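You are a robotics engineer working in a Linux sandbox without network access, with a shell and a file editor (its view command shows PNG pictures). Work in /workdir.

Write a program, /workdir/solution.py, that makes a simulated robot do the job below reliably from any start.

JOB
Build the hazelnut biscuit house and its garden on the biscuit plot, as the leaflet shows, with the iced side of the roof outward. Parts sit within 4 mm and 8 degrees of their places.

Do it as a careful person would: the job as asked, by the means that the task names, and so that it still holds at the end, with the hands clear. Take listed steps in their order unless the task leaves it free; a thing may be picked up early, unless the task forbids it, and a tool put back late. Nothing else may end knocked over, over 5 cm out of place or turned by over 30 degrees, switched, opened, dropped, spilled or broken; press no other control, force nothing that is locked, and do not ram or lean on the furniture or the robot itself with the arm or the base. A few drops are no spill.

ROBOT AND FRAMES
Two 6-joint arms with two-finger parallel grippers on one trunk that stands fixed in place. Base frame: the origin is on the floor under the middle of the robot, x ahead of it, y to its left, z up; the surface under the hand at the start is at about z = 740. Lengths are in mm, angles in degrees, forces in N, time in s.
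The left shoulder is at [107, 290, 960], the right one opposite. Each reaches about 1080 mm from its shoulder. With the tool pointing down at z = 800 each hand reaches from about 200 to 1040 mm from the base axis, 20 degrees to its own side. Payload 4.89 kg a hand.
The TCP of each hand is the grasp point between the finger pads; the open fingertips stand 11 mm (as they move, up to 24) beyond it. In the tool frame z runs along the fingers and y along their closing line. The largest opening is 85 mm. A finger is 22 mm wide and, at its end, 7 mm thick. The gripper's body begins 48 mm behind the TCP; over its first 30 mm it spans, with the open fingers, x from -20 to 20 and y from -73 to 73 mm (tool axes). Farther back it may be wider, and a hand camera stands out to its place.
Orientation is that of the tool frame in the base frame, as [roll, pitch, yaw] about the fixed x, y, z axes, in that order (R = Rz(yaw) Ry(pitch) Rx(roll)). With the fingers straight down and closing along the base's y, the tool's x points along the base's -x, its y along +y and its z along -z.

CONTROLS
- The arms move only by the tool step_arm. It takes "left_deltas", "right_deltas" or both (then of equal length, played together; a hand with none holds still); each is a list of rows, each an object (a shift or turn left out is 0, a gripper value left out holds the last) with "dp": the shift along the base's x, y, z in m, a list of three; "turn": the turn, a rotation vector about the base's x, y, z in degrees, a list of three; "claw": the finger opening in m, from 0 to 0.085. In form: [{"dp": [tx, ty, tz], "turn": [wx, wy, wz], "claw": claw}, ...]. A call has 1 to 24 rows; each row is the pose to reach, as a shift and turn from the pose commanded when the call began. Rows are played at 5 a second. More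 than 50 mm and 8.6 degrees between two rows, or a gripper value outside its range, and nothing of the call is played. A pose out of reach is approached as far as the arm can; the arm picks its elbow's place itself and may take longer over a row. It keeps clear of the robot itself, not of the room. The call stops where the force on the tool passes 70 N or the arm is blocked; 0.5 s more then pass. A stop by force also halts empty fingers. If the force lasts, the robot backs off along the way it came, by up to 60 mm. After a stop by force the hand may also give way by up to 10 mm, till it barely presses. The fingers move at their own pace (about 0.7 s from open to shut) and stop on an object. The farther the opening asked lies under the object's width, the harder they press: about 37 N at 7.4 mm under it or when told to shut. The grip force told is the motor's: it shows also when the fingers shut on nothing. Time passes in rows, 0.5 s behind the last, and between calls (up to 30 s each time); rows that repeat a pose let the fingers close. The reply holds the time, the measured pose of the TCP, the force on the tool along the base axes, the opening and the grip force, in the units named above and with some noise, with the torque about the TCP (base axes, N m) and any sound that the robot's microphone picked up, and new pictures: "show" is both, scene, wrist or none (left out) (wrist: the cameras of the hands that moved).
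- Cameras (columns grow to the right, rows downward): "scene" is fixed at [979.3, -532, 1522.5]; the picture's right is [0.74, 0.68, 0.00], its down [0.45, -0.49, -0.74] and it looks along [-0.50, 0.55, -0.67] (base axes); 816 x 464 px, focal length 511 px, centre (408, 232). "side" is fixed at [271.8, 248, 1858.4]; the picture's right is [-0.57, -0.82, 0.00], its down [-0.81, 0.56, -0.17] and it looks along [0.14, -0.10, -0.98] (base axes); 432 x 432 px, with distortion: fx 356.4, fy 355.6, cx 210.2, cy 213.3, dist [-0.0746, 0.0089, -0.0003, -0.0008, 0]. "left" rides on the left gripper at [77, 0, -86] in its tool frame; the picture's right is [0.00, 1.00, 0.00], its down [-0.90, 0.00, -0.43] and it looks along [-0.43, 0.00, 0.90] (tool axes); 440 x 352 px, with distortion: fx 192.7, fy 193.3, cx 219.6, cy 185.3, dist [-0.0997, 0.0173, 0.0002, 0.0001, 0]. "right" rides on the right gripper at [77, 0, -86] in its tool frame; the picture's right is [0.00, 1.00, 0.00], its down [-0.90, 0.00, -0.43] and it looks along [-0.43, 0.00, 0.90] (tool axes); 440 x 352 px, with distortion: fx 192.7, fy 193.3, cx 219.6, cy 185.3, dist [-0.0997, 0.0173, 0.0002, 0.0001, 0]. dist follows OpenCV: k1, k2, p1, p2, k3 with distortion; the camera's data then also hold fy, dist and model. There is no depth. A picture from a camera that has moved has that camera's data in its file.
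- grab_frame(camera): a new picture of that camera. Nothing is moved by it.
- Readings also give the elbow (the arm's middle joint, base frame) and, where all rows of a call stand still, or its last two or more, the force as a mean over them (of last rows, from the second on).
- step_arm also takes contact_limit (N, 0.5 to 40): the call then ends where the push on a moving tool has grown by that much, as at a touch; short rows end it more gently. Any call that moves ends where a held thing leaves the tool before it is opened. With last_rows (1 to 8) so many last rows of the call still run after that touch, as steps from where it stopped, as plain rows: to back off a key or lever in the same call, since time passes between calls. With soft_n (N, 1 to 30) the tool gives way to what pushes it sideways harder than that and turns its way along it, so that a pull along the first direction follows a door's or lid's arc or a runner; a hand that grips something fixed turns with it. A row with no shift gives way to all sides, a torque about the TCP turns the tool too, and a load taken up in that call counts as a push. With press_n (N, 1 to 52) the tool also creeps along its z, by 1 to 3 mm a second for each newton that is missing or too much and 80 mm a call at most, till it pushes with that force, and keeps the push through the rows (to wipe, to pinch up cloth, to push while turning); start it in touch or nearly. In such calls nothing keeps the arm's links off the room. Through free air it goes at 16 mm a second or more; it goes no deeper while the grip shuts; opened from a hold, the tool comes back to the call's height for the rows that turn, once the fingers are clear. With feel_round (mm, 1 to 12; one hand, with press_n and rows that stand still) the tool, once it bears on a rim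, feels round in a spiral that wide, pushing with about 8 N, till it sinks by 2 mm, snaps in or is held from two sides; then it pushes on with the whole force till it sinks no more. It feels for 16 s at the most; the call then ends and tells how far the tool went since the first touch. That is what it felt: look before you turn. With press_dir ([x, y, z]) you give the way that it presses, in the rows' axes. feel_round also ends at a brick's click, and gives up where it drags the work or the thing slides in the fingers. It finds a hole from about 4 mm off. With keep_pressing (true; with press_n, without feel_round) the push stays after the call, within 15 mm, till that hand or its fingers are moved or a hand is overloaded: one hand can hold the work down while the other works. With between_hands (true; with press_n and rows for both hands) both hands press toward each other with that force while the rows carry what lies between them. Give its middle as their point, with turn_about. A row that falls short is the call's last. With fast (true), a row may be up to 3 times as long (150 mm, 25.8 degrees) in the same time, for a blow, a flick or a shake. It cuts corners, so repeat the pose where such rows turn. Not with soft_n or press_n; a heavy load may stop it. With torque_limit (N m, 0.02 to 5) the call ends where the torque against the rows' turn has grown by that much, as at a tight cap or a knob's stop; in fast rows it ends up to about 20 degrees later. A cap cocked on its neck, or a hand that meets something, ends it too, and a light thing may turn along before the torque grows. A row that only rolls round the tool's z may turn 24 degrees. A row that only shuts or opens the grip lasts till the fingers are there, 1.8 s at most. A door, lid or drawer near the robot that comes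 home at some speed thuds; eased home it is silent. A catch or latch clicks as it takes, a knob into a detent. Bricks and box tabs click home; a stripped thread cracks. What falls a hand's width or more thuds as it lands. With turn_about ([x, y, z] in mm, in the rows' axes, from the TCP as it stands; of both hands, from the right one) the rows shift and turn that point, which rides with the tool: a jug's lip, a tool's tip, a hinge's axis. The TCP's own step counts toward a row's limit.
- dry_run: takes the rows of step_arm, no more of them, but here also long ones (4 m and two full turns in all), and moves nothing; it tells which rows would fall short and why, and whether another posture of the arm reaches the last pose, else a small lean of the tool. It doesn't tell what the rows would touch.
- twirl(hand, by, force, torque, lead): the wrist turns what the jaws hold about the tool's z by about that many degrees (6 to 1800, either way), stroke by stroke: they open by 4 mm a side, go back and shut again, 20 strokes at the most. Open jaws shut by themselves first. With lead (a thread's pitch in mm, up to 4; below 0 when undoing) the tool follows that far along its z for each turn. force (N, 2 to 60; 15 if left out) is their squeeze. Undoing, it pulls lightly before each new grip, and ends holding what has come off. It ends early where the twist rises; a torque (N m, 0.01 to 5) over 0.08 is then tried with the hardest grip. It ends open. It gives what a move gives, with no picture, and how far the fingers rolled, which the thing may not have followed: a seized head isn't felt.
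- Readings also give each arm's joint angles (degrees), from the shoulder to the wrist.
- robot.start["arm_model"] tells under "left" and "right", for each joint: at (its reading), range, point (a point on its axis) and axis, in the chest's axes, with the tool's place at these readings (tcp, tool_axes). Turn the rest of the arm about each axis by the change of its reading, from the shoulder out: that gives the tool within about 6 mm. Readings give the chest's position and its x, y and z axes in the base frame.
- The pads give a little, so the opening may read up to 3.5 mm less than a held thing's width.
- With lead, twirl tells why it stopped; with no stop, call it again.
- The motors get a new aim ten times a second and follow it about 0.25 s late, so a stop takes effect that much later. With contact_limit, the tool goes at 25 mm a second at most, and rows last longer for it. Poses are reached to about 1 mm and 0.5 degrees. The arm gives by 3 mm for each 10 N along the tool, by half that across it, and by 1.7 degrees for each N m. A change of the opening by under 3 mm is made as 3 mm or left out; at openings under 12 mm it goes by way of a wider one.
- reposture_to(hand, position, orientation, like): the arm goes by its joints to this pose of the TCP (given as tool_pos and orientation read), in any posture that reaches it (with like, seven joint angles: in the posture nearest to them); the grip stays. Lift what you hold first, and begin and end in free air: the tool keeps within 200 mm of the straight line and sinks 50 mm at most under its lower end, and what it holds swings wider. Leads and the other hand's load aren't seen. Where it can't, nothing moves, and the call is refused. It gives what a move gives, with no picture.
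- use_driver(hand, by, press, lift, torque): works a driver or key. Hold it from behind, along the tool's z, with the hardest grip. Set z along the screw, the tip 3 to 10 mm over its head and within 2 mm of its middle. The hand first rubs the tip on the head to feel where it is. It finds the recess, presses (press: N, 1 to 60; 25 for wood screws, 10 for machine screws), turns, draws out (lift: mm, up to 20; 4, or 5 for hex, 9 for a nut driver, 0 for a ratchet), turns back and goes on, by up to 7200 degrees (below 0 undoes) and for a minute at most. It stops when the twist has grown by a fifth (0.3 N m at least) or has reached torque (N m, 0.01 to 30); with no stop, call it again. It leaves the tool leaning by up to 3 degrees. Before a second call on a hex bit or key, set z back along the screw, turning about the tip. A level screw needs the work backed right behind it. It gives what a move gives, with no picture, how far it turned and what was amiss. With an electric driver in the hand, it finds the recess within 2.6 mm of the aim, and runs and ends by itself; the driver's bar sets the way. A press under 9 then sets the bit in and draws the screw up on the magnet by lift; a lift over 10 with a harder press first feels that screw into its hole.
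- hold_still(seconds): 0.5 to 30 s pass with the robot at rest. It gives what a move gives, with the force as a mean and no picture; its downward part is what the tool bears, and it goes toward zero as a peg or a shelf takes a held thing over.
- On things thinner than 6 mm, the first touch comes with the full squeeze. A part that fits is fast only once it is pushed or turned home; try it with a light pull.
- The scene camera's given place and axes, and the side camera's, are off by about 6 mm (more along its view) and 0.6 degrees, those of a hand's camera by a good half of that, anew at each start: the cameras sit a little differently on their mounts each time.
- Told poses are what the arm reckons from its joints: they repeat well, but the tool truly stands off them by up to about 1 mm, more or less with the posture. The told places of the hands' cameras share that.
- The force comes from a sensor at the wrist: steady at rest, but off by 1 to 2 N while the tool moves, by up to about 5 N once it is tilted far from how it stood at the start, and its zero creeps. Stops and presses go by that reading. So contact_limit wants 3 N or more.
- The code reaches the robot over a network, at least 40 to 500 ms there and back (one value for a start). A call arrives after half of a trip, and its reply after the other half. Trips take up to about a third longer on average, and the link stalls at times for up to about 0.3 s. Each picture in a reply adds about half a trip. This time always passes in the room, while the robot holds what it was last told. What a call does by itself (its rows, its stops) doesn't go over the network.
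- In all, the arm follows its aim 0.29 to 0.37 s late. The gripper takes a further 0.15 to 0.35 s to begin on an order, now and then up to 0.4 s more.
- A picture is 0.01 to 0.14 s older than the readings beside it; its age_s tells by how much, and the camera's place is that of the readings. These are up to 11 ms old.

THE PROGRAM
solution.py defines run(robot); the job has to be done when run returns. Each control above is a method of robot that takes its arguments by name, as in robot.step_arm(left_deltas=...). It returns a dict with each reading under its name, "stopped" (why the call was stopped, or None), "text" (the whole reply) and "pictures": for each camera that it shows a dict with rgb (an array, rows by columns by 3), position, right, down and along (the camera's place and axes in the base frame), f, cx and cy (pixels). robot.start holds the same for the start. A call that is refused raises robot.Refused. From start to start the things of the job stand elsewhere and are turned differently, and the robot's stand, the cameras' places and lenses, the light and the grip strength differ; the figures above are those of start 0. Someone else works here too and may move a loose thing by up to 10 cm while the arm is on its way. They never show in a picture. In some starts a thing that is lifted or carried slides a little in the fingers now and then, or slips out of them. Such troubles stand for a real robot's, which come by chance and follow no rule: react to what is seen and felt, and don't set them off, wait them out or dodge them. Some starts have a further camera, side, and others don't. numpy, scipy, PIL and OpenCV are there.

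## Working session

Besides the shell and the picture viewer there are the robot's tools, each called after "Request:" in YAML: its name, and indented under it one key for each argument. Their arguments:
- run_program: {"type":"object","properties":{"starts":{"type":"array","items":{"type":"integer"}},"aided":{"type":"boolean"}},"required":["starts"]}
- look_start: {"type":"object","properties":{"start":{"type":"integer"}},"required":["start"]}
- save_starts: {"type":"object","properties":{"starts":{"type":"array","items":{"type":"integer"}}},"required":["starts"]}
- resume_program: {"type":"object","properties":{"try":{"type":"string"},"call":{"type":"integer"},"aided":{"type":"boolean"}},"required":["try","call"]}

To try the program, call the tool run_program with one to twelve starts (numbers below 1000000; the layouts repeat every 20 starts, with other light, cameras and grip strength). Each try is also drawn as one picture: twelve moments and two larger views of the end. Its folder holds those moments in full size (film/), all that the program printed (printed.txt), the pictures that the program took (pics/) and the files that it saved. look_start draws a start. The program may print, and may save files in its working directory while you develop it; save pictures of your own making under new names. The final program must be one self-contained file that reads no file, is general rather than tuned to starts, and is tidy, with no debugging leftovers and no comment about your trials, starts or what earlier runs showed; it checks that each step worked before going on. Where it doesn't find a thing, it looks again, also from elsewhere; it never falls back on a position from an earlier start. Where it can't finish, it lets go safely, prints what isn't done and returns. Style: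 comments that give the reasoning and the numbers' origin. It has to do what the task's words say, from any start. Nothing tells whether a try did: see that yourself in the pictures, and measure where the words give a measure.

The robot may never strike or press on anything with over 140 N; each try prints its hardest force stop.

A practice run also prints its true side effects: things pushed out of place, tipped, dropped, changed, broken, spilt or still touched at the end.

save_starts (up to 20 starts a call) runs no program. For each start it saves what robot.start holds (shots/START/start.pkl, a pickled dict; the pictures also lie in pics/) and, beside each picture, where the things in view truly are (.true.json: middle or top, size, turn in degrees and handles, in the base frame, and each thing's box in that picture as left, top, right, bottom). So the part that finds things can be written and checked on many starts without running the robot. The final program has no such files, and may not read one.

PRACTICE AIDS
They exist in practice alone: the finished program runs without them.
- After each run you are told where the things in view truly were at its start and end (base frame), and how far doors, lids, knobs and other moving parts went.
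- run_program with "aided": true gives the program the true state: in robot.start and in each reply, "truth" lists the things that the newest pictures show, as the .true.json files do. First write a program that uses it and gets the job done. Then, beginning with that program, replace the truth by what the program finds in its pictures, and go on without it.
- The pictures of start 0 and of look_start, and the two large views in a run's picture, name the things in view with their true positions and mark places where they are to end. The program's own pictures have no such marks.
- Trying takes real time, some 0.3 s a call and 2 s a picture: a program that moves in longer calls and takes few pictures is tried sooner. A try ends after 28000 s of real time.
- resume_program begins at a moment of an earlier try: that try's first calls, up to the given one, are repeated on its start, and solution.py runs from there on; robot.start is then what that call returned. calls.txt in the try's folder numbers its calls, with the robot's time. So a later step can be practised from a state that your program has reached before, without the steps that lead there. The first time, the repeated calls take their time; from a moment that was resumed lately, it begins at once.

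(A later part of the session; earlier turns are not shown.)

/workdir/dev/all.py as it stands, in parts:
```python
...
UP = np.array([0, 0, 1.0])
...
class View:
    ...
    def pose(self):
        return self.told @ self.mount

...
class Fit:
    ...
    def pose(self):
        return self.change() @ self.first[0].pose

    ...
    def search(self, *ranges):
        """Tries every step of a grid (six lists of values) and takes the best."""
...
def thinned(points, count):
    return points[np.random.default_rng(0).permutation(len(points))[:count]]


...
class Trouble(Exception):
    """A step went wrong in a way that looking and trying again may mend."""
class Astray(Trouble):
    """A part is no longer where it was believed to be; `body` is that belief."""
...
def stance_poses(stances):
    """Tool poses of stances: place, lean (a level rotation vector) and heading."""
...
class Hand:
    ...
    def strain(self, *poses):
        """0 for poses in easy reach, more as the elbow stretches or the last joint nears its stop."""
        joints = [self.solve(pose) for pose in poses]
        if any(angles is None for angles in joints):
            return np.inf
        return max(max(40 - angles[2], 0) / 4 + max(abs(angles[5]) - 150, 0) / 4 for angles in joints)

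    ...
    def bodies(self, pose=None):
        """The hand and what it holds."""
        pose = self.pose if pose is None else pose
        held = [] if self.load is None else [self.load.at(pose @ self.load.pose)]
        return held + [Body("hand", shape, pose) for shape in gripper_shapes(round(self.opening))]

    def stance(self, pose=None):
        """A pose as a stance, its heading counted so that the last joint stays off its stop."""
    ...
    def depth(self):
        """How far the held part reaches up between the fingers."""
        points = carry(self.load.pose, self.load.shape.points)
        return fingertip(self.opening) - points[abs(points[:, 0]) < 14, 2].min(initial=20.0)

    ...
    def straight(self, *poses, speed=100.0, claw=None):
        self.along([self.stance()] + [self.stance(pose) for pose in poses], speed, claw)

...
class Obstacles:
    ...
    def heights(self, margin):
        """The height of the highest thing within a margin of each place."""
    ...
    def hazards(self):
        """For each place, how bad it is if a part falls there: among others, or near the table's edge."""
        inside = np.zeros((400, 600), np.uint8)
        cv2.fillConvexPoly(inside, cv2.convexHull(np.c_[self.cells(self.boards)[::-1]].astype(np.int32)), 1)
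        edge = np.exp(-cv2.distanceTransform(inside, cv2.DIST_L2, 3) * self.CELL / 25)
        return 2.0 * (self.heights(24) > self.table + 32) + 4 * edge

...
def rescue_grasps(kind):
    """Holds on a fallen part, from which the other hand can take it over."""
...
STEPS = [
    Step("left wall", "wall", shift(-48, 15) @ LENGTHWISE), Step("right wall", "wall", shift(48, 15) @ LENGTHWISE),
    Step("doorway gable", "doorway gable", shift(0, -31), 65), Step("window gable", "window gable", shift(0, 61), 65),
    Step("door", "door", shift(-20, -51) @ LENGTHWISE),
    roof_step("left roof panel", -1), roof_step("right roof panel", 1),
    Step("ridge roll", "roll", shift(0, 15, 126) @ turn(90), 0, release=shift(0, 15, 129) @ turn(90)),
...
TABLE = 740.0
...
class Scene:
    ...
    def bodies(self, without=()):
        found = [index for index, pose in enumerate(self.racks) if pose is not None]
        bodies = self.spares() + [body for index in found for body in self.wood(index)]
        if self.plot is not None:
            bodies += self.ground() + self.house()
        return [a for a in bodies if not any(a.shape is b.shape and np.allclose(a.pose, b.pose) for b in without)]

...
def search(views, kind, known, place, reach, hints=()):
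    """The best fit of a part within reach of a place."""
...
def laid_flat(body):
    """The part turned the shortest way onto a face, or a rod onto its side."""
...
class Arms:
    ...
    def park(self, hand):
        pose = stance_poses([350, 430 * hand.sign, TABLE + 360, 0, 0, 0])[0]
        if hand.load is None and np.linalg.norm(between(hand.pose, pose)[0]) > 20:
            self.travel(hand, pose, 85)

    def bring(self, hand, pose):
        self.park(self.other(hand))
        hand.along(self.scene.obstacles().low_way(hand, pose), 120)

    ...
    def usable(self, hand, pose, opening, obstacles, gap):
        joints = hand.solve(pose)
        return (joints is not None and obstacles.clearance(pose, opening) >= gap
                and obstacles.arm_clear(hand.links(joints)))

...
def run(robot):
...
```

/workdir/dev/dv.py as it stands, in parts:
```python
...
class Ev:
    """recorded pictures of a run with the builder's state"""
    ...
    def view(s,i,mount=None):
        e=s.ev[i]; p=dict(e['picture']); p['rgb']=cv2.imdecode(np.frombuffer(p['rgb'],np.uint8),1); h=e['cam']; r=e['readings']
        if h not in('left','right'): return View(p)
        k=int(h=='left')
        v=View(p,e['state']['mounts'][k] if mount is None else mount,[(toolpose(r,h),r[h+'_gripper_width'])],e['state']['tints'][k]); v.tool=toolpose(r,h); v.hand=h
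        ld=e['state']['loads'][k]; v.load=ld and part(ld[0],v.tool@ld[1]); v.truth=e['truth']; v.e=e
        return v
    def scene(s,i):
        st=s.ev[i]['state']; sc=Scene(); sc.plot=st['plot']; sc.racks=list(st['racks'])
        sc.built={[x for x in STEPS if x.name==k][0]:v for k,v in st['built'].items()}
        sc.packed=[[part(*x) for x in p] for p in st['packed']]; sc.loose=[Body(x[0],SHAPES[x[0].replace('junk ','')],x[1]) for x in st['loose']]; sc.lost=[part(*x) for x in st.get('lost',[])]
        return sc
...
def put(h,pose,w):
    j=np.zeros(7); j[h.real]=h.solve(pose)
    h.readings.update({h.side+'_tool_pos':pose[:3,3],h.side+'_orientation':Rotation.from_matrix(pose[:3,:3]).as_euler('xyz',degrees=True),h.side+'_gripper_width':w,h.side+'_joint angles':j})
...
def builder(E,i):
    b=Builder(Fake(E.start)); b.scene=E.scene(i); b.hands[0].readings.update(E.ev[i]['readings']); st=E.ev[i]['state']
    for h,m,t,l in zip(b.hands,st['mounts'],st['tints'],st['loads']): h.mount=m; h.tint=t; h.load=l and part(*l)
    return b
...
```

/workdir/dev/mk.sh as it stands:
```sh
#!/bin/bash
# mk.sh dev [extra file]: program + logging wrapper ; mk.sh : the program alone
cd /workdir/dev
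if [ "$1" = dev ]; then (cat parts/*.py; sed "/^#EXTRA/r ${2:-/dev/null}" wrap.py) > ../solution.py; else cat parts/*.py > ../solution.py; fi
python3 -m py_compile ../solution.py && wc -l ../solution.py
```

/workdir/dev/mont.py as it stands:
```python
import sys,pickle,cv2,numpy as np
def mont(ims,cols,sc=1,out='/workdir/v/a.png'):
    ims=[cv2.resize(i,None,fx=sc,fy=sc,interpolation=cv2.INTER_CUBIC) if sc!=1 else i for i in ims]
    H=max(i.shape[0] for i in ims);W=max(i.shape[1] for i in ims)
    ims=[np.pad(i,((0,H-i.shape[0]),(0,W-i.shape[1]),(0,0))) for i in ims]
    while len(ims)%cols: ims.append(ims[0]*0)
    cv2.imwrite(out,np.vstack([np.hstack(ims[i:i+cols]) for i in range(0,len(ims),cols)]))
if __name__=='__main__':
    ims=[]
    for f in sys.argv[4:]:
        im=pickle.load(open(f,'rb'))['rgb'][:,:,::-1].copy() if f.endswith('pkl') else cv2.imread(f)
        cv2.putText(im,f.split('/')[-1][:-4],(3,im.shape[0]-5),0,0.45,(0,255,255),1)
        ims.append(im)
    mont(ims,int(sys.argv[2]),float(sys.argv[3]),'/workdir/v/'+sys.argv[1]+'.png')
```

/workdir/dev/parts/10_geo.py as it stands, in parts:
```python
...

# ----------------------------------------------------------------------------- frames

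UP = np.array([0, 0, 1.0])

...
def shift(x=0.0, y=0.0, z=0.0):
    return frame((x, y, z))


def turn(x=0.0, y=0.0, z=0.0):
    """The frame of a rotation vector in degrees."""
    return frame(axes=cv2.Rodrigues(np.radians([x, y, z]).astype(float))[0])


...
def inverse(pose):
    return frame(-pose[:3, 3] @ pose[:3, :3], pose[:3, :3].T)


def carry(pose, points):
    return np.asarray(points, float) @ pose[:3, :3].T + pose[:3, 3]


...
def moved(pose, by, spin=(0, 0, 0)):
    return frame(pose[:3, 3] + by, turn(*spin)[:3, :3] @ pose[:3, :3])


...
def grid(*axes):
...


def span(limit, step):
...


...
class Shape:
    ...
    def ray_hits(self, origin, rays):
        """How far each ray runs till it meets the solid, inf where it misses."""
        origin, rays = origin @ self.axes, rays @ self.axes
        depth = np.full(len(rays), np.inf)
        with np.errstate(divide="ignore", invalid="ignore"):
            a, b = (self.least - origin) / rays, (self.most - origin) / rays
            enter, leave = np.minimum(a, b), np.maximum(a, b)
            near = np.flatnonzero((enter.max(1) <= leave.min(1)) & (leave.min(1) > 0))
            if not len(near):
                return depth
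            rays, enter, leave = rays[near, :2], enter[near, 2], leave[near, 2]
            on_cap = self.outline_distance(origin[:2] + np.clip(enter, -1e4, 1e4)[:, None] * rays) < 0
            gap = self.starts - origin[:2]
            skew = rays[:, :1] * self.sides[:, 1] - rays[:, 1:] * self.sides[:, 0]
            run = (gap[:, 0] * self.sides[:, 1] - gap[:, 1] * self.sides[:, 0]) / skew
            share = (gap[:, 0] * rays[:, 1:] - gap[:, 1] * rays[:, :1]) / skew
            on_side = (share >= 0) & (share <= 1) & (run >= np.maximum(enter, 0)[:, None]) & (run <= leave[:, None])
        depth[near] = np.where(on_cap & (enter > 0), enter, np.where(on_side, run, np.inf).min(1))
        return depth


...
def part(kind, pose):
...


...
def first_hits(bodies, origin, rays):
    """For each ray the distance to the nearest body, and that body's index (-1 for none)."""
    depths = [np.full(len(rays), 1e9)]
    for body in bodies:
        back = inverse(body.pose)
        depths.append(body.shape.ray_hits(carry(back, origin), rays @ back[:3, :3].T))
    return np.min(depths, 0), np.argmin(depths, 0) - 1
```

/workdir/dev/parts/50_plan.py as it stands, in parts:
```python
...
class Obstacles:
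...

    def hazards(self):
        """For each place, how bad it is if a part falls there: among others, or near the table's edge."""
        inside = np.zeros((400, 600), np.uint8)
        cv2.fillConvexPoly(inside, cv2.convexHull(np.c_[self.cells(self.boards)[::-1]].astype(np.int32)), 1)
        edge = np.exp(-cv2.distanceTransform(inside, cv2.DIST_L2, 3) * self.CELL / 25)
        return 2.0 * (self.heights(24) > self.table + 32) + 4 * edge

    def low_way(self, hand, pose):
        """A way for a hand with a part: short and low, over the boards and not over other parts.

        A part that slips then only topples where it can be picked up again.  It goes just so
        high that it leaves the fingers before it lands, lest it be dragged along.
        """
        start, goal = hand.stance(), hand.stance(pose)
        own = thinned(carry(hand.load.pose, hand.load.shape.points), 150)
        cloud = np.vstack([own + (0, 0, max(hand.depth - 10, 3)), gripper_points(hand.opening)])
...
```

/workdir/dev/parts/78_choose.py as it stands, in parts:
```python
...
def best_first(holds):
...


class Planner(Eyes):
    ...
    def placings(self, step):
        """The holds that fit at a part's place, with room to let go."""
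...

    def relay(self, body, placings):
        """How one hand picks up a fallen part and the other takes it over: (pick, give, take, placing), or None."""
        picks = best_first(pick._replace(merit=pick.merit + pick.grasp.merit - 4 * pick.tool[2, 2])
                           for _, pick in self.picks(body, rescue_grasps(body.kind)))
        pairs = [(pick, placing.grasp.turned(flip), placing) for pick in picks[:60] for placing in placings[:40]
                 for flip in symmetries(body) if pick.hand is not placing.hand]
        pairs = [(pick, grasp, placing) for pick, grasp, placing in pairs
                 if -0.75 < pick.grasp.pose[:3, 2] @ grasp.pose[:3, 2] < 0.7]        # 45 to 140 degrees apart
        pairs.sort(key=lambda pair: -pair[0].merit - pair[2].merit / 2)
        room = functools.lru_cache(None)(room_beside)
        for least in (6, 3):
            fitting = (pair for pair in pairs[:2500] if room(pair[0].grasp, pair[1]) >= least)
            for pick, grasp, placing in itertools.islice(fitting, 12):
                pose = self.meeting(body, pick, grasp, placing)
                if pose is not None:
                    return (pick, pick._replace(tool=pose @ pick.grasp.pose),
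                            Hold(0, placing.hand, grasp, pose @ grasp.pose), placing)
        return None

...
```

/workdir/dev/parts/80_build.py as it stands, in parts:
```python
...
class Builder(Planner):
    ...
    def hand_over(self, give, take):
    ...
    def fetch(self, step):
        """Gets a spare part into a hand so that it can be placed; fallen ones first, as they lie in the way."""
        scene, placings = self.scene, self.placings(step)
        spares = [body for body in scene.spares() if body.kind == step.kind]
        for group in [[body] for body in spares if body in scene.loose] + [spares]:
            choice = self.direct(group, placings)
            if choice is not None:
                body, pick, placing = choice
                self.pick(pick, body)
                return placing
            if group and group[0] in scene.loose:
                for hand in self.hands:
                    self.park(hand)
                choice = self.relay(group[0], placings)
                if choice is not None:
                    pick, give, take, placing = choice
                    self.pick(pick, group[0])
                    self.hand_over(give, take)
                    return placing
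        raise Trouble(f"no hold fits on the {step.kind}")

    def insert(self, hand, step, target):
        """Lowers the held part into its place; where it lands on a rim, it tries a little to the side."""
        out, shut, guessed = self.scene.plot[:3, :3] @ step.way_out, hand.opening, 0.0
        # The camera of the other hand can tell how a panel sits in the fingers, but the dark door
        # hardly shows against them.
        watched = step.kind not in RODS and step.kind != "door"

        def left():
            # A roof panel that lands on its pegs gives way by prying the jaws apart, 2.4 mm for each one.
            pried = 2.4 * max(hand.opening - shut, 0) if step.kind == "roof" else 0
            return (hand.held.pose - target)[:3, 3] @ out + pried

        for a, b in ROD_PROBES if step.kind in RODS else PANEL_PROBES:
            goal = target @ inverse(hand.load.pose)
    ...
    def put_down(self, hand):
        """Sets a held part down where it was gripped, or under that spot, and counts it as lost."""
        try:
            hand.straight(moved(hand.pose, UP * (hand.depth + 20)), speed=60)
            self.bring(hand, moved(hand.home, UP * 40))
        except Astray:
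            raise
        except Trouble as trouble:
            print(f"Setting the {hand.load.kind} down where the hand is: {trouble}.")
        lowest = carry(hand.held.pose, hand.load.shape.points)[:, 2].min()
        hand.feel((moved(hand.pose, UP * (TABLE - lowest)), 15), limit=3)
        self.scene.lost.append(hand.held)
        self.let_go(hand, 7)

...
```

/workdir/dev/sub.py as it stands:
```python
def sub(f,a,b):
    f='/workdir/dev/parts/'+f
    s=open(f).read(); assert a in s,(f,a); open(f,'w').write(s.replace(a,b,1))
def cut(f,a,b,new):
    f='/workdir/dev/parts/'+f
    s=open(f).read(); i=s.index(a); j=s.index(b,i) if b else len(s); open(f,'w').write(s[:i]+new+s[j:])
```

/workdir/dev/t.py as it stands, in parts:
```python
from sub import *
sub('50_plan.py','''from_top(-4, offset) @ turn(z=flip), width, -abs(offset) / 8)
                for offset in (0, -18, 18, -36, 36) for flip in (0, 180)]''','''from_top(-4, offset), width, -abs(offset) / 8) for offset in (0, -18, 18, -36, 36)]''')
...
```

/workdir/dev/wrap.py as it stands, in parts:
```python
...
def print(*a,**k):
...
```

```bash
cd /workdir/dev; python3 - <<'E'
from sub import *
sub('78_choose.py','''    def relay(self, body, placings):
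        """How one hand picks up a fallen part and the other takes it over: (pick, give, take, placing), or None."""
        picks = best_first(pick._replace(merit=pick.merit + pick.grasp.merit - 4 * pick.tool[2, 2])
                           for _, pick in self.picks(body, rescue_grasps(body.kind)))
''','''    def rescues(self, body):
        """All holds that fit on a fallen part."""
        return best_first(pick._replace(merit=pick.merit + pick.grasp.merit - 4 * pick.tool[2, 2])
                          for _, pick in self.picks(body, rescue_grasps(body.kind)))

    def clearing(self, body, picks):
        """How to lay a part flat at a roomy spot nearby: (pick, the tool's pose there), or None."""
        obstacles, flat = self.scene.obstacles([body]), laid_flat(body)
        points = carry(flat.pose, thinned(body.shape.core, 150))
        offsets = grid(span(300, 10), span(300, 10), [0])
        cells = obstacles.cells(points + offsets[:, None])
        under = obstacles.heights(0)[cells]
        level = under.max(1)
        costs = (level - np.percentile(under, 35, axis=1) + obstacles.hazards()[cells].mean(1) * 2
                 + np.linalg.norm(offsets, axis=1) / 30 + (level - TABLE) / 10
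                 + sum(np.minimum(obstacles.heights(margin)[cells].max(1) - level, 25) for margin in (16, 35)) / 2)
        for k, pick in itertools.product(np.argsort(costs)[:20], picks[:10]):
            lift = level[k] - carry(flat.pose, body.shape.points)[:, 2].min()
            tool = moved(flat.pose @ pick.grasp.pose, offsets[k] + UP * lift)
            if self.usable(pick.hand, tool, pick.grasp.open, obstacles, 0) and pick.hand.strain(tool) < 4:
                return pick, tool
        return None

    def relay(self, body, picks, placings):
        """How one hand picks up a fallen part and the other takes it over: (pick, give, take, placing), or None."""
''')
cut('80_build.py','            if group and group[0] in scene.loose:','    def insert','''            if group and group[0] in scene.loose:
                return self.rescue(group[0], placings)
        raise Trouble(f"no hold fits on the {step.kind}")

    def rescue(self, body, placings):
        """Passes a fallen part from hand to hand; if it lies too cramped for that, moves it first."""
        for hand in self.hands:
            self.park(hand)
        picks = self.rescues(body)
        choice = self.relay(body, picks, placings)
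        if choice is not None:
            pick, give, take, placing = choice
            self.pick(pick, body)
            self.hand_over(give, take)
            return placing
        choice = self.clearing(body, picks)
        if choice is None:
            raise Astray(f"no hold fits on the {body.kind}", body)
        pick, spot = choice
        self.pick(pick, body)
        pick.hand.home = spot
        raise Trouble(f"the {body.kind} has to be laid down at a better spot")

''')
sub('80_build.py','''            hand.straight(moved(hand.pose, UP * (hand.depth + 20)), speed=60)
            self.bring(hand, moved(hand.home, UP * 40))''','''            hand.straight(moved(hand.pose, UP * (hand.depth + 20)), speed=60)
            self.bring(hand, moved(hand.home, UP * 30))''')
E
python3 - <<'E'
from dv import *
E=Ev('021_start3'); n=len(E.ev)
b=builder(E,n-1)
body=part('door',shift(390,95.6,743.5)@turn(z=-6.3)@turn(90)); b.scene.lost=[]; b.scene.loose=[body]
for h in b.hands: put(h,stance_poses([350, 430 * h.sign, TABLE + 360, 0, 0, 0])[0],85)
step=STEPS[4]; pl=b.placings(step)
t=time.time(); pk=b.rescues(body); print(time.time()-t); pick,tool=b.clearing(body,pk); print(time.time()-t,pick.tool[:3,3],tool[:3,3])
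body.pose=tool@inverse(pick.grasp.pose)
t=time.time(); r=b.relay(body,b.rescues(body),pl); print(time.time()-t)
for h in r: print(h.hand.side,h.grasp.width,h.hand.stance(h.tool))
E
```

```text
1.3021936416625977
1.4623594284057617 [388.02  77.71 760.56] [348.02  57.71 760.56]
3.3056812286376953
left 28.0 [349.12  67.65 764.43  -0.     0.   -96.3 ]
left 28.0 [ 422.08   21.72  814.92  -45.     -0.   -102.  ]
right 7.0 [418.34 -22.86 829.89  45.     0.     0.  ]
right 7.0 [461.62 -41.63 809.96  -1.57 -11.9  172.48]
```

```bash
cd /workdir/dev; python3 - <<'E'
from sub import *
cut('50_plan.py','    def hazards(self):','    def low_way','''    def margins(self):
        """For each place, how far it lies inside the boards' common outline; there surely is table under that."""
        inside = np.zeros((400, 600), np.uint8)
        cv2.fillConvexPoly(inside, cv2.convexHull(np.c_[self.cells(self.boards)[::-1]].astype(np.int32)), 1)
        return cv2.distanceTransform(inside, cv2.DIST_L2, 3) * self.CELL

    def hazards(self):
        """For each place, how bad it is if a part falls there: among others, or near the table's edge."""
        return 2.0 * (self.heights(24) > self.table + 32) + 4 * np.exp(-self.margins() / 25)

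''')
sub('78_choose.py','obstacles.hazards()[cells].mean(1) * 2','100 * (obstacles.margins()[cells] == 0).mean(1)')
E
python3 - <<'E' 2>&1 | head -40
from dv import *
import cProfile,pstats
E=Ev('021_start3'); n=len(E.ev)
b=builder(E,n-1)
views=[E.view(i) for i in range(42,n)]
cProfile.run("fit=search(views,'door',b.scene.bodies(),b.scene.lost[0].centre,100,[b.scene.lost[0]])",'/tmp/p')
pstats.Stats('/tmp/p').sort_stats('cumtime').print_stats(16)
E
```

```text
Tue Dec 29 10:11:17 2026    /tmp/p

         1968348 function calls in 13.876 seconds

   Ordered by: cumulative time
   List reduced from 259 to 16 due to restriction <16>

   ncalls  tottime  percall  cumtime  percall filename:lineno(function)
        1    0.000    0.000   13.876   13.876 {built-in method builtins.exec}
        1    0.000    0.000   13.875   13.875 <string>:1(<module>)
        1    0.000    0.000   13.875   13.875 /workdir/dev/all.py:1377(search)
        1    0.881    0.881    8.242    8.242 /workdir/dev/all.py:1288(__init__)
      730    0.423    0.001    7.069    0.010 /workdir/dev/all.py:260(first_hits)
    37590    1.656    0.000    5.873    0.000 /workdir/dev/all.py:152(ray_hits)
   119971    4.419    0.000    4.419    0.000 {method 'reduce' of 'numpy.ufunc' objects}
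       10    0.005    0.001    4.414    0.441 /workdir/dev/all.py:330(trace)
        9    0.017    0.002    3.522    0.391 /workdir/dev/all.py:498(refine)
        3    0.000    0.000    3.146    1.049 {built-in method builtins.max}
        8    0.000    0.000    3.146    0.393 /workdir/dev/all.py:1362(match)
       36    0.010    0.000    3.050    0.085 /workdir/dev/all.py:482(outlines)
      360    0.071    0.000    3.038    0.008 /workdir/dev/all.py:397(__init__)
    76753    0.047    0.000    2.316    0.000 {method 'min' of 'numpy.ndarray' objects}
        1    0.297    0.297    2.109    2.109 /workdir/dev/all.py:1317(guesses)
```

```bash
cd /workdir/dev; python3 - <<'E'
from sub import *
sub('10_geo.py','''            a, b = (self.least - origin) / rays, (self.most - origin) / rays
            enter, leave = np.minimum(a, b), np.maximum(a, b)
            near = np.flatnonzero((enter.max(1) <= leave.min(1)) & (leave.min(1) > 0))
            if not len(near):
                return depth
            rays, enter, leave = rays[near, :2], enter[near, 2], leave[near, 2]
''','''            a, b = ((bound - origin)[:, None] / rays.T.copy() for bound in (self.least, self.most))
            enter, leave = np.minimum(a, b), np.maximum(a, b)
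            near = np.flatnonzero(np.maximum(enter.max(0), 0) < leave.min(0))
            if not len(near):
                return depth
            rays, enter, leave = rays[near, :2], enter[2, near], leave[2, near]
''')
cut('10_geo.py','    depths = [np.full(len(rays), 1e9)]','\n\n# ------','''    depth, index = np.full(len(rays), 1e9), np.full(len(rays), -1)
    for k, body in enumerate(bodies):
        sight = body.centre - origin
        tangent = sight @ sight - body.shape.radius ** 2    # only rays into the sphere round it can hit it
        near = np.flatnonzero(rays @ sight > (np.sqrt(tangent) if tangent > 0 else -np.inf))
        if len(near):
            hits = body.shape.ray_hits(-sight @ body.pose[:3, :3] + body.shape.centre, rays[near] @ body.pose[:3, :3])
            index[near[hits < depth[near]]] = k
            depth[near] = np.minimum(depth[near], hits)
    return depth, index
''')
E
python3 - <<'E' 2>&1 | head -24 | cut -c1-130
from dv import *
import cProfile,pstats
E=Ev('021_start3'); n=len(E.ev)
b=builder(E,n-1)
views=[E.view(i) for i in range(42,n)]
cProfile.run("fit=search(views,'door',b.scene.bodies(),b.scene.lost[0].centre,100,[b.scene.lost[0]])",'/tmp/p'); print(fit.support,fit.seen)
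pstats.Stats('/tmp/p').sort_stats('cumtime').print_stats(12)
E
./mk.sh dev extra.py; (for i in $(seq 1 20); do sleep 30; top -bn1 | head -12 | tail -9; done > /tmp/top.txt 2>&1 &)
```

```text
0.8998721795150681 326.8744317722517
Tue Dec 29 10:11:44 2026    /tmp/p

         2043528 function calls in 10.925 seconds

   Ordered by: cumulative time
   List reduced from 260 to 12 due to restriction <12>

   ncalls  tottime  percall  cumtime  percall filename:lineno(function)
        1    0.000    0.000   10.925   10.925 {built-in method builtins.exec}
        1    0.000    0.000   10.925   10.925 <string>:1(<module>)
        1    0.000    0.000   10.925   10.925 /workdir/dev/all.py:1377(search)
        1    0.985    0.985    5.273    5.273 /workdir/dev/all.py:1288(__init__)
      730    0.387    0.001    3.830    0.005 /workdir/dev/all.py:260(first_hits)
        9    0.015    0.002    3.510    0.390 /workdir/dev/all.py:498(refine)
        3    0.000    0.000    3.114    1.038 {built-in method builtins.max}
        8    0.000    0.000    3.114    0.389 /workdir/dev/all.py:1362(match)
       36    0.007    0.000    3.024    0.084 /workdir/dev/all.py:482(outlines)
      360    0.072    0.000    3.015    0.008 /workdir/dev/all.py:397(__init__)
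    37590    1.090    0.000    2.681    0.000 /workdir/dev/all.py:152(ray_hits)
        1    0.296    0.296    2.139    2.139 /workdir/dev/all.py:1317(guesses)


2240 ../solution.py
Traceback (most recent call last):
  File "<stdin>", line 15, in <module>
  File "/workdir/dev/sub.py", line 6, in cut
    s=open(f).read(); i=s.index(a); j=s.index(b,i) if b else len(s); open(f,'w').write(s[:i]+new+s[j:])
                                      ~~~~~~~^^^^^
ValueError: substring not found
```

Request:
run_program:
  starts: [2,4,5,6,9,11,12,13]
  aided: true

```text
start 2: the program ran to its end; ended at 6097 s after 2384 calls; force stops 0; side effects: none; picture: runs/022_start2/film.png
truly, at the start (base frame, mm): biscuit plot middle [635.0, -74.0, 750.0], turned 90.0 degrees; biscuit wall middle [469.0, -351.0, 785.0], turned -89.0 degrees; window gable middle [724.0, -347.0, 808.0], turned -89.0 degrees; roof panel middle [622.0, -349.0, 796.0], turned 68.0 degrees; fir tree foot middle [675.0, 285.0, 775.0], turned -90.0 degrees; fir tree crown middle [726.0, 285.0, 786.0], turned -90.0 degrees; gate post middle [522.0, 315.0, 776.0], turned -90.0 degrees; biscuit wall middle [520.0, -350.0, 785.0], turned -89.0 degrees; doorway gable middle [673.0, -348.0, 808.0], turned -89.0 degrees; roof panel middle [571.0, -349.0, 796.0], turned 68.0 degrees; fir tree foot middle [675.0, 185.0, 775.0], turned -90.0 degrees; fir tree crown middle [726.0, 185.0, 786.0], turned -90.0 degrees; gate post middle [471.0, 315.0, 776.0], turned -90.0 degrees; biscuit fence middle [624.0, 285.0, 768.0], turned -90.0 degrees; biscuit fence middle [624.0, 185.0, 768.0], turned -90.0 degrees; biscuit fence middle [573.0, 285.0, 768.0], turned -90.0 degrees
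truly, at the end (base frame, mm): biscuit plot middle [635.0, -74.0, 750.0], turned 90.0 degrees; biscuit wall middle [619.0, -122.0, 788.0], turned -1.0 degrees; window gable middle [631.0, -222.0, 764.0], turned 178.0 degrees; roof panel middle [626.0, -351.0, 796.0], turned 178.0 degrees; fir tree foot middle [574.0, -185.0, 779.0], turned -90.0 degrees; fir tree crown middle [604.0, -104.0, 798.0], turned -166.0 degrees; gate post middle [735.0, -101.0, 778.0], turned -84.0 degrees; biscuit wall middle [620.0, -26.0, 788.0], turned -1.0 degrees; doorway gable middle [665.0, -75.0, 820.0], turned -91.0 degrees; roof panel middle [580.0, -350.0, 796.0], turned 83.0 degrees; fir tree foot middle [575.0, 38.0, 779.0], turned 90.0 degrees; fir tree crown middle [574.0, 37.0, 798.0], turned 0.0 degrees; gate post middle [735.0, -49.0, 778.0], turned -90.0 degrees; biscuit fence middle [686.0, -224.0, 771.0], turned -40.0 degrees; biscuit fence middle [670.0, 72.0, 780.0], turned -8.0 degrees; biscuit fence middle [736.0, 10.0, 771.0], turned -90.0 degrees
The house and its garden are built.
given up ['window gable', 'left fir crown', 'left side fence', 'right side fence']

start 4: the program ran to its end; ended at 4173 s after 1531 calls; force stops 0; side effects: house ridge on the floor; picture: runs/022_start4/film.png
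truly, at the start (base frame, mm): biscuit plot middle [536.0, -92.0, 750.0], turned -175.0 degrees; biscuit wall middle [380.0, -381.0, 785.0], turned -81.0 degrees; window gable middle [632.0, -342.0, 808.0], turned -81.0 degrees; roof panel middle [532.0, -358.0, 796.0], turned 76.0 degrees; fir tree foot middle [580.0, 286.0, 775.0], turned -92.0 degrees; fir tree crown middle [631.0, 284.0, 786.0], turned -92.0 degrees; gate post middle [429.0, 321.0, 776.0], turned -92.0 degrees; biscuit wall middle [431.0, -373.0, 785.0], turned -81.0 degrees; doorway gable middle [582.0, -350.0, 808.0], turned -81.0 degrees; roof panel middle [481.0, -365.0, 796.0], turned 76.0 degrees; fir tree foot middle [577.0, 186.0, 775.0], turned -92.0 degrees; fir tree crown middle [628.0, 184.0, 786.0], turned -92.0 degrees; gate post middle [378.0, 323.0, 776.0], turned -92.0 degrees; biscuit fence middle [529.0, 288.0, 768.0], turned -92.0 degrees; biscuit fence middle [526.0, 188.0, 768.0], turned -92.0 degrees; biscuit fence middle [478.0, 289.0, 768.0], turned -92.0 degrees
truly, at the end (base frame, mm): biscuit plot middle [536.0, -92.0, 750.0], turned -175.0 degrees; biscuit wall middle [586.0, -102.0, 788.0], turned -86.0 degrees; window gable middle [542.0, -152.0, 820.0], turned 4.0 degrees; roof panel middle [577.0, -104.0, 847.0], turned -176.0 degrees; fir tree foot middle [652.0, -142.0, 779.0], turned -175.0 degrees; fir tree crown middle [652.0, -141.0, 798.0], turned -85.0 degrees; gate post middle [564.0, -11.0, 766.0], turned -154.0 degrees; biscuit wall middle [490.0, -110.0, 788.0], turned -86.0 degrees; doorway gable middle [535.0, -60.0, 820.0], turned 4.0 degrees; roof panel middle [500.0, -110.0, 846.0], turned 4.0 degrees; fir tree foot middle [447.0, -282.0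, 750.0], turned -139.0 degrees; fir tree crown middle [428.0, -161.0, 798.0], turned -86.0 degrees; gate post middle [378.0, 323.0, 776.0], turned -92.0 degrees; biscuit fence middle [665.0, -45.0, 771.0], turned -85.0 degrees; biscuit fence middle [613.0, 15.0, 771.0], turned -175.0 degrees; biscuit fence middle [402.0, -67.0, 771.0], turned -85.0 degrees
Stopped: the arm fell short.
The house and its garden are built.
given up ['ridge roll', 'right fir foot', 'left gate post', 'right gate post']

start 5: the program ran to its end; ended at 3608 s after 1475 calls; force stops 0; side effects: none; picture: runs/022_start5/film.png
truly, at the start (base frame, mm): biscuit plot middle [687.0, -68.0, 750.0], turned -96.0 degrees; biscuit wall middle [520.0, -381.0, 785.0], turned -86.0 degrees; window gable middle [774.0, -365.0, 808.0], turned -86.0 degrees; roof panel middle [672.0, -371.0, 796.0], turned 71.0 degrees; fir tree foot middle [725.0, 285.0, 775.0], turned -90.0 degrees; fir tree crown middle [776.0, 285.0, 786.0], turned -90.0 degrees; gate post middle [572.0, 315.0, 776.0], turned -90.0 degrees; biscuit wall middle [571.0, -378.0, 785.0], turned -86.0 degrees; doorway gable middle [723.0, -368.0, 808.0], turned -86.0 degrees; roof panel middle [622.0, -374.0, 796.0], turned 71.0 degrees; fir tree foot middle [725.0, 185.0, 775.0], turned -90.0 degrees; fir tree crown middle [776.0, 185.0, 786.0], turned -90.0 degrees; gate post middle [521.0, 315.0, 776.0], turned -90.0 degrees; biscuit fence middle [674.0, 285.0, 768.0], turned -90.0 degrees; biscuit fence middle [674.0, 185.0, 768.0], turned -90.0 degrees; biscuit fence middle [623.0, 285.0, 768.0], turned -90.0 degrees
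truly, at the end (base frame, mm): biscuit plot middle [687.0, -68.0, 750.0], turned -96.0 degrees; biscuit wall middle [886.0, 46.0, 778.0], turned -7.0 degrees; window gable middle [925.0, -7.0, 806.0], turned -100.0 degrees; roof panel middle [673.0, -371.0, 796.0], turned 148.0 degrees; fir tree foot middle [733.0, 43.0, 763.0], turned -98.0 degrees; fir tree crown middle [776.0, 285.0, 786.0], turned -90.0 degrees; gate post middle [572.0, 315.0, 776.0], turned -90.0 degrees; biscuit wall middle [868.0, -47.0, 780.0], turned -7.0 degrees; doorway gable middle [835.0, 7.0, 814.0], turned -100.0 degrees; roof panel middle [622.0, -374.0, 796.0], turned 152.0 degrees; fir tree foot middle [725.0, 185.0, 775.0], turned -90.0 degrees; fir tree crown middle [776.0, 185.0, 786.0], turned -90.0 degrees; gate post middle [521.0, 315.0, 776.0], turned -90.0 degrees; biscuit fence middle [674.0, 285.0, 768.0], turned -90.0 degrees; biscuit fence middle [674.0, 185.0, 768.0], turned -90.0 degrees; biscuit fence middle [623.0, 285.0, 768.0], turned -90.0 degrees
Not done: right fir foot, left side fence, right side fence, left front fence, right front fence, left gate post, right gate post.
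given up ['doorway gable', 'window gable', 'left wall', 'right wall', 'chimney', 'left fir foot']

start 6: the program ran to its end; ended at 4345 s after 1659 calls; force stops 0; side effects: none; picture: runs/022_start6/film.png
truly, at the start (base frame, mm): biscuit plot middle [497.0, 46.0, 750.0], turned -11.0 degrees; biscuit wall middle [371.0, -248.0, 785.0], turned -86.0 degrees; window gable middle [625.0, -231.0, 808.0], turned -86.0 degrees; roof panel middle [524.0, -238.0, 796.0], turned 71.0 degrees; fir tree foot middle [583.0, 387.0, 775.0], turned -94.0 degrees; fir tree crown middle [634.0, 383.0, 786.0], turned -94.0 degrees; gate post middle [432.0, 428.0, 776.0], turned -94.0 degrees; biscuit wall middle [422.0, -245.0, 785.0], turned -86.0 degrees; doorway gable middle [574.0, -234.0, 808.0], turned -86.0 degrees; roof panel middle [473.0, -241.0, 796.0], turned 71.0 degrees; fir tree foot middle [575.0, 287.0, 775.0], turned -94.0 degrees; fir tree crown middle [626.0, 283.0, 786.0], turned -94.0 degrees; gate post middle [382.0, 432.0, 776.0], turned -94.0 degrees; biscuit fence middle [532.0, 391.0, 768.0], turned -94.0 degrees; biscuit fence middle [525.0, 291.0, 768.0], turned -94.0 degrees; biscuit fence middle [481.0, 394.0, 768.0], turned -94.0 degrees
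truly, at the end (base frame, mm): biscuit plot middle [497.0, 46.0, 750.0], turned -11.0 degrees; biscuit wall middle [453.0, 70.0, 788.0], turned -101.0 degrees; window gable middle [509.0, 106.0, 820.0], turned -11.0 degrees; roof panel middle [542.0, -112.0, 765.0], turned 53.0 degrees; fir tree foot middle [398.0, 127.0, 778.0], turned -11.0 degrees; fir tree crown middle [398.0, 127.0, 798.0], turned -101.0 degrees; gate post middle [389.0, 371.0, 754.0], turned 21.0 degrees; biscuit wall middle [547.0, 53.0, 788.0], turned -101.0 degrees; doorway gable middle [492.0, 17.0, 820.0], turned -11.0 degrees; roof panel middle [463.0, 69.0, 847.0], turned -11.0 degrees; fir tree foot middle [618.0, 85.0, 778.0], turned -11.0 degrees; fir tree crown middle [619.0, 84.0, 798.0], turned -101.0 degrees; gate post middle [503.0, -58.0, 795.0], turned -74.0 degrees; biscuit fence middle [620.0, -12.0, 771.0], turned -100.0 degrees; biscuit fence middle [586.0, -47.0, 763.0], turned -13.0 degrees; biscuit fence middle [361.0, 38.0, 771.0], turned -101.0 degrees
The house and its garden are built.
given up ['right roof panel', 'right front fence', 'left gate post', 'right gate post']

start 9: the program ran to its end; ended at 2507 s after 1172 calls; force stops 0; side effects: house ridge broken; picture: runs/022_start9/film.png
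truly, at the start (base frame, mm): biscuit plot middle [498.0, -70.0, 750.0], turned -90.0 degrees; biscuit wall middle [369.0, -391.0, 785.0], turned -89.0 degrees; window gable middle [624.0, -385.0, 808.0], turned -89.0 degrees; roof panel middle [522.0, -387.0, 796.0], turned 68.0 degrees; fir tree foot middle [574.0, 285.0, 775.0], turned -90.0 degrees; fir tree crown middle [625.0, 285.0, 786.0], turned -90.0 degrees; gate post middle [421.0, 315.0, 776.0], turned -90.0 degrees; biscuit wall middle [420.0, -389.0, 785.0], turned -89.0 degrees; doorway gable middle [573.0, -386.0, 808.0], turned -89.0 degrees; roof panel middle [471.0, -388.0, 796.0], turned 68.0 degrees; fir tree foot middle [574.0, 185.0, 775.0], turned -90.0 degrees; fir tree crown middle [625.0, 185.0, 786.0], turned -90.0 degrees; gate post middle [370.0, 315.0, 776.0], turned -90.0 degrees; biscuit fence middle [523.0, 285.0, 768.0], turned -90.0 degrees; biscuit fence middle [523.0, 185.0, 768.0], turned -90.0 degrees; biscuit fence middle [472.0, 285.0, 768.0], turned -90.0 degrees
truly, at the end (base frame, mm): biscuit plot middle [498.0, -70.0, 750.0], turned -90.0 degrees; biscuit wall middle [513.0, -21.0, 788.0], turned 0.0 degrees; window gable middle [559.0, -69.0, 820.0], turned -90.0 degrees; roof panel middle [514.0, -30.0, 847.0], turned -90.0 degrees; fir tree foot middle [559.0, 71.0, 787.0], turned -90.0 degrees; fir tree crown middle [625.0, 285.0, 786.0], turned -90.0 degrees; gate post middle [398.0, -44.0, 778.0], turned -135.0 degrees; biscuit wall middle [513.0, -117.0, 788.0], turned 0.0 degrees; doorway gable middle [467.0, -68.0, 820.0], turned -90.0 degrees; roof panel middle [512.0, -107.0, 847.0], turned -90.0 degrees; fir tree foot middle [558.0, -181.0, 779.0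], turned -90.0 degrees; fir tree crown middle [625.0, 185.0, 786.0], turned -90.0 degrees; gate post middle [398.0, -95.0, 778.0], turned -94.0 degrees; biscuit fence middle [398.0, 15.0, 771.0], turned -90.0 degrees; biscuit fence middle [398.0, -154.0, 771.0], turned -90.0 degrees; biscuit fence middle [464.0, 63.0, 771.0], turned 0.0 degrees
The house and its garden are built.
given up ['left fir foot']

start 11: the program ran to its end; ended at 3309 s after 1344 calls; force stops 0; side effects: house ridge broken; picture: runs/022_start11/film.png
truly, at the start (base frame, mm): biscuit plot middle [611.0, -32.0, 750.0], turned -92.0 degrees; biscuit wall middle [420.0, -333.0, 785.0], turned -86.0 degrees; window gable middle [674.0, -314.0, 808.0], turned -86.0 degrees; roof panel middle [572.0, -322.0, 796.0], turned 71.0 degrees; fir tree foot middle [625.0, 335.0, 775.0], turned -90.0 degrees; fir tree crown middle [676.0, 335.0, 786.0], turned -90.0 degrees; gate post middle [472.0, 365.0, 776.0], turned -90.0 degrees; biscuit wall middle [470.0, -330.0, 785.0], turned -86.0 degrees; doorway gable middle [623.0, -318.0, 808.0], turned -86.0 degrees; roof panel middle [521.0, -326.0, 796.0], turned 71.0 degrees; fir tree foot middle [625.0, 235.0, 775.0], turned -90.0 degrees; fir tree crown middle [676.0, 235.0, 786.0], turned -90.0 degrees; gate post middle [421.0, 365.0, 776.0], turned -90.0 degrees; biscuit fence middle [574.0, 335.0, 768.0], turned -90.0 degrees; biscuit fence middle [574.0, 235.0, 768.0], turned -90.0 degrees; biscuit fence middle [523.0, 335.0, 768.0], turned -90.0 degrees
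truly, at the end (base frame, mm): biscuit plot middle [611.0, -32.0, 750.0], turned -92.0 degrees; biscuit wall middle [629.0, 16.0, 788.0], turned -2.0 degrees; window gable middle [672.0, -33.0, 820.0], turned -93.0 degrees; roof panel middle [628.0, 7.0, 847.0], turned 87.0 degrees; fir tree foot middle [676.0, 78.0, 779.0], turned -93.0 degrees; fir tree crown middle [603.0, 244.0, 757.0], turned 23.0 degrees; gate post middle [512.0, -1.0, 778.0], turned -137.0 degrees; biscuit wall middle [624.0, -79.0, 788.0], turned -2.0 degrees; doorway gable middle [580.0, -29.0, 820.0], turned -93.0 degrees; roof panel middle [624.0, -69.0, 847.0], turned 87.0 degrees; fir tree foot middle [667.0, -147.0, 779.0], turned 87.0 degrees; fir tree crown middle [667.0, -146.0, 798.0], turned -5.0 degrees; gate post middle [510.0, -54.0, 778.0], turned 153.0 degrees; biscuit fence middle [581.0, 102.0, 771.0], turned 178.0 degrees; biscuit fence middle [571.0, -162.0, 771.0], turned 177.0 degrees; biscuit fence middle [515.0, 58.0, 771.0], turned -93.0 degrees
The house and its garden are built.
given up ['left fir crown']

start 12: the program ran to its end; ended at 4624 s after 1749 calls; force stops 0; side effects: house gable0 broken; picture: runs/022_start12/film.png
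truly, at the start (base frame, mm): biscuit plot middle [667.0, -44.0, 750.0], turned 177.0 degrees; biscuit wall middle [518.0, -385.0, 785.0], turned -87.0 degrees; window gable middle [772.0, -370.0, 808.0], turned -87.0 degrees; roof panel middle [670.0, -376.0, 796.0], turned 70.0 degrees; fir tree foot middle [725.0, 285.0, 775.0], turned -90.0 degrees; fir tree crown middle [776.0, 285.0, 786.0], turned -90.0 degrees; gate post middle [572.0, 315.0, 776.0], turned -90.0 degrees; biscuit wall middle [569.0, -382.0, 785.0], turned -87.0 degrees; doorway gable middle [721.0, -373.0, 808.0], turned -87.0 degrees; roof panel middle [619.0, -379.0, 796.0], turned 70.0 degrees; fir tree foot middle [725.0, 185.0, 775.0], turned -90.0 degrees; fir tree crown middle [776.0, 185.0, 786.0], turned -90.0 degrees; gate post middle [521.0, 315.0, 776.0], turned -90.0 degrees; biscuit fence middle [674.0, 285.0, 768.0], turned -90.0 degrees; biscuit fence middle [674.0, 185.0, 768.0], turned -90.0 degrees; biscuit fence middle [623.0, 285.0, 768.0], turned -90.0 degrees
truly, at the end (base frame, mm): biscuit plot middle [667.0, -44.0, 750.0], turned 177.0 degrees; biscuit wall middle [749.0, -62.0, 763.0], turned -95.0 degrees; window gable middle [651.0, -57.0, 767.0], turned 169.0 degrees; roof panel middle [665.0, -377.0, 796.0], turned -177.0 degrees; fir tree foot middle [777.0, -109.0, 779.0], turned -5.0 degrees; fir tree crown middle [552.0, -99.0, 803.0], turned -93.0 degrees; gate post middle [572.0, 315.0, 776.0], turned -90.0 degrees; biscuit wall middle [586.0, -54.0, 763.0], turned -93.0 degrees; doorway gable middle [689.0, -355.0, 809.0], turned -87.0 degrees; roof panel middle [619.0, -379.0, 796.0], turned 83.0 degrees; fir tree foot middle [552.0, -98.0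, 779.0], turned 177.0 degrees; fir tree crown middle [777.0, -109.0, 805.0], turned -95.0 degrees; gate post middle [521.0, 315.0, 776.0], turned -90.0 degrees; biscuit fence middle [711.0, 215.0, 758.0], turned -118.0 degrees; biscuit fence middle [674.0, 185.0, 768.0], turned -90.0 degrees; biscuit fence middle [623.0, 285.0, 768.0], turned -90.0 degrees
Not done: right side fence, left front fence, right front fence, left gate post, right gate post.
given up ['doorway gable', 'left wall', 'right wall', 'left fir crown', 'right fir crown', 'left side fence']

start 13: the program ran to its end; ended at 3259 s after 1346 calls; force stops 0; side effects: pressed on window with the arm or base; picture: runs/022_start13/film.png
truly, at the start (base frame, mm): biscuit plot middle [613.0, -87.0, 750.0], turned -89.0 degrees; biscuit wall middle [471.0, -348.0, 785.0], turned -90.0 degrees; window gable middle [726.0, -348.0, 808.0], turned -90.0 degrees; roof panel middle [624.0, -348.0, 796.0], turned 67.0 degrees; fir tree foot middle [673.0, 283.0, 775.0], turned -88.0 degrees; fir tree crown middle [724.0, 285.0, 786.0], turned -88.0 degrees; gate post middle [519.0, 308.0, 776.0], turned -88.0 degrees; biscuit wall middle [522.0, -348.0, 785.0], turned -90.0 degrees; doorway gable middle [675.0, -348.0, 808.0], turned -90.0 degrees; roof panel middle [573.0, -348.0, 796.0], turned 67.0 degrees; fir tree foot middle [677.0, 183.0, 775.0], turned -88.0 degrees; fir tree crown middle [728.0, 185.0, 786.0], turned -88.0 degrees; gate post middle [468.0, 306.0, 776.0], turned -88.0 degrees; biscuit fence middle [622.0, 282.0, 768.0], turned -88.0 degrees; biscuit fence middle [626.0, 182.0, 768.0], turned -88.0 degrees; biscuit fence middle [571.0, 280.0, 768.0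], turned -88.0 degrees
truly, at the end (base frame, mm): biscuit plot middle [613.0, -87.0, 750.0], turned -89.0 degrees; biscuit wall middle [627.0, -38.0, 788.0], turned -179.0 degrees; window gable middle [726.0, -348.0, 808.0], turned -90.0 degrees; roof panel middle [624.0, -348.0, 796.0], turned 63.0 degrees; fir tree foot middle [671.0, 26.0, 779.0], turned -89.0 degrees; fir tree crown middle [715.0, 297.0, 760.0], turned 105.0 degrees; gate post middle [519.0, 308.0, 776.0], turned -88.0 degrees; biscuit wall middle [526.0, -348.0, 785.0], turned -90.0 degrees; doorway gable middle [675.0, -348.0, 808.0], turned -90.0 degrees; roof panel middle [573.0, -348.0, 796.0], turned 63.0 degrees; fir tree foot middle [676.0, -197.0, 779.0], turned -90.0 degrees; fir tree crown middle [676.0, -197.0, 798.0], turned 1.0 degrees; gate post middle [468.0, 306.0, 776.0], turned -88.0 degrees; biscuit fence middle [622.0, 282.0, 768.0], turned -88.0 degrees; biscuit fence middle [626.0, 182.0, 768.0], turned -88.0 degrees; biscuit fence middle [571.0, 280.0, 768.0], turned -88.0 degrees
Not done: left front fence, right front fence, left gate post, right gate post.
given up ['right wall', 'door', 'chimney', 'left fir crown', 'left side fence', 'right side fence']
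```

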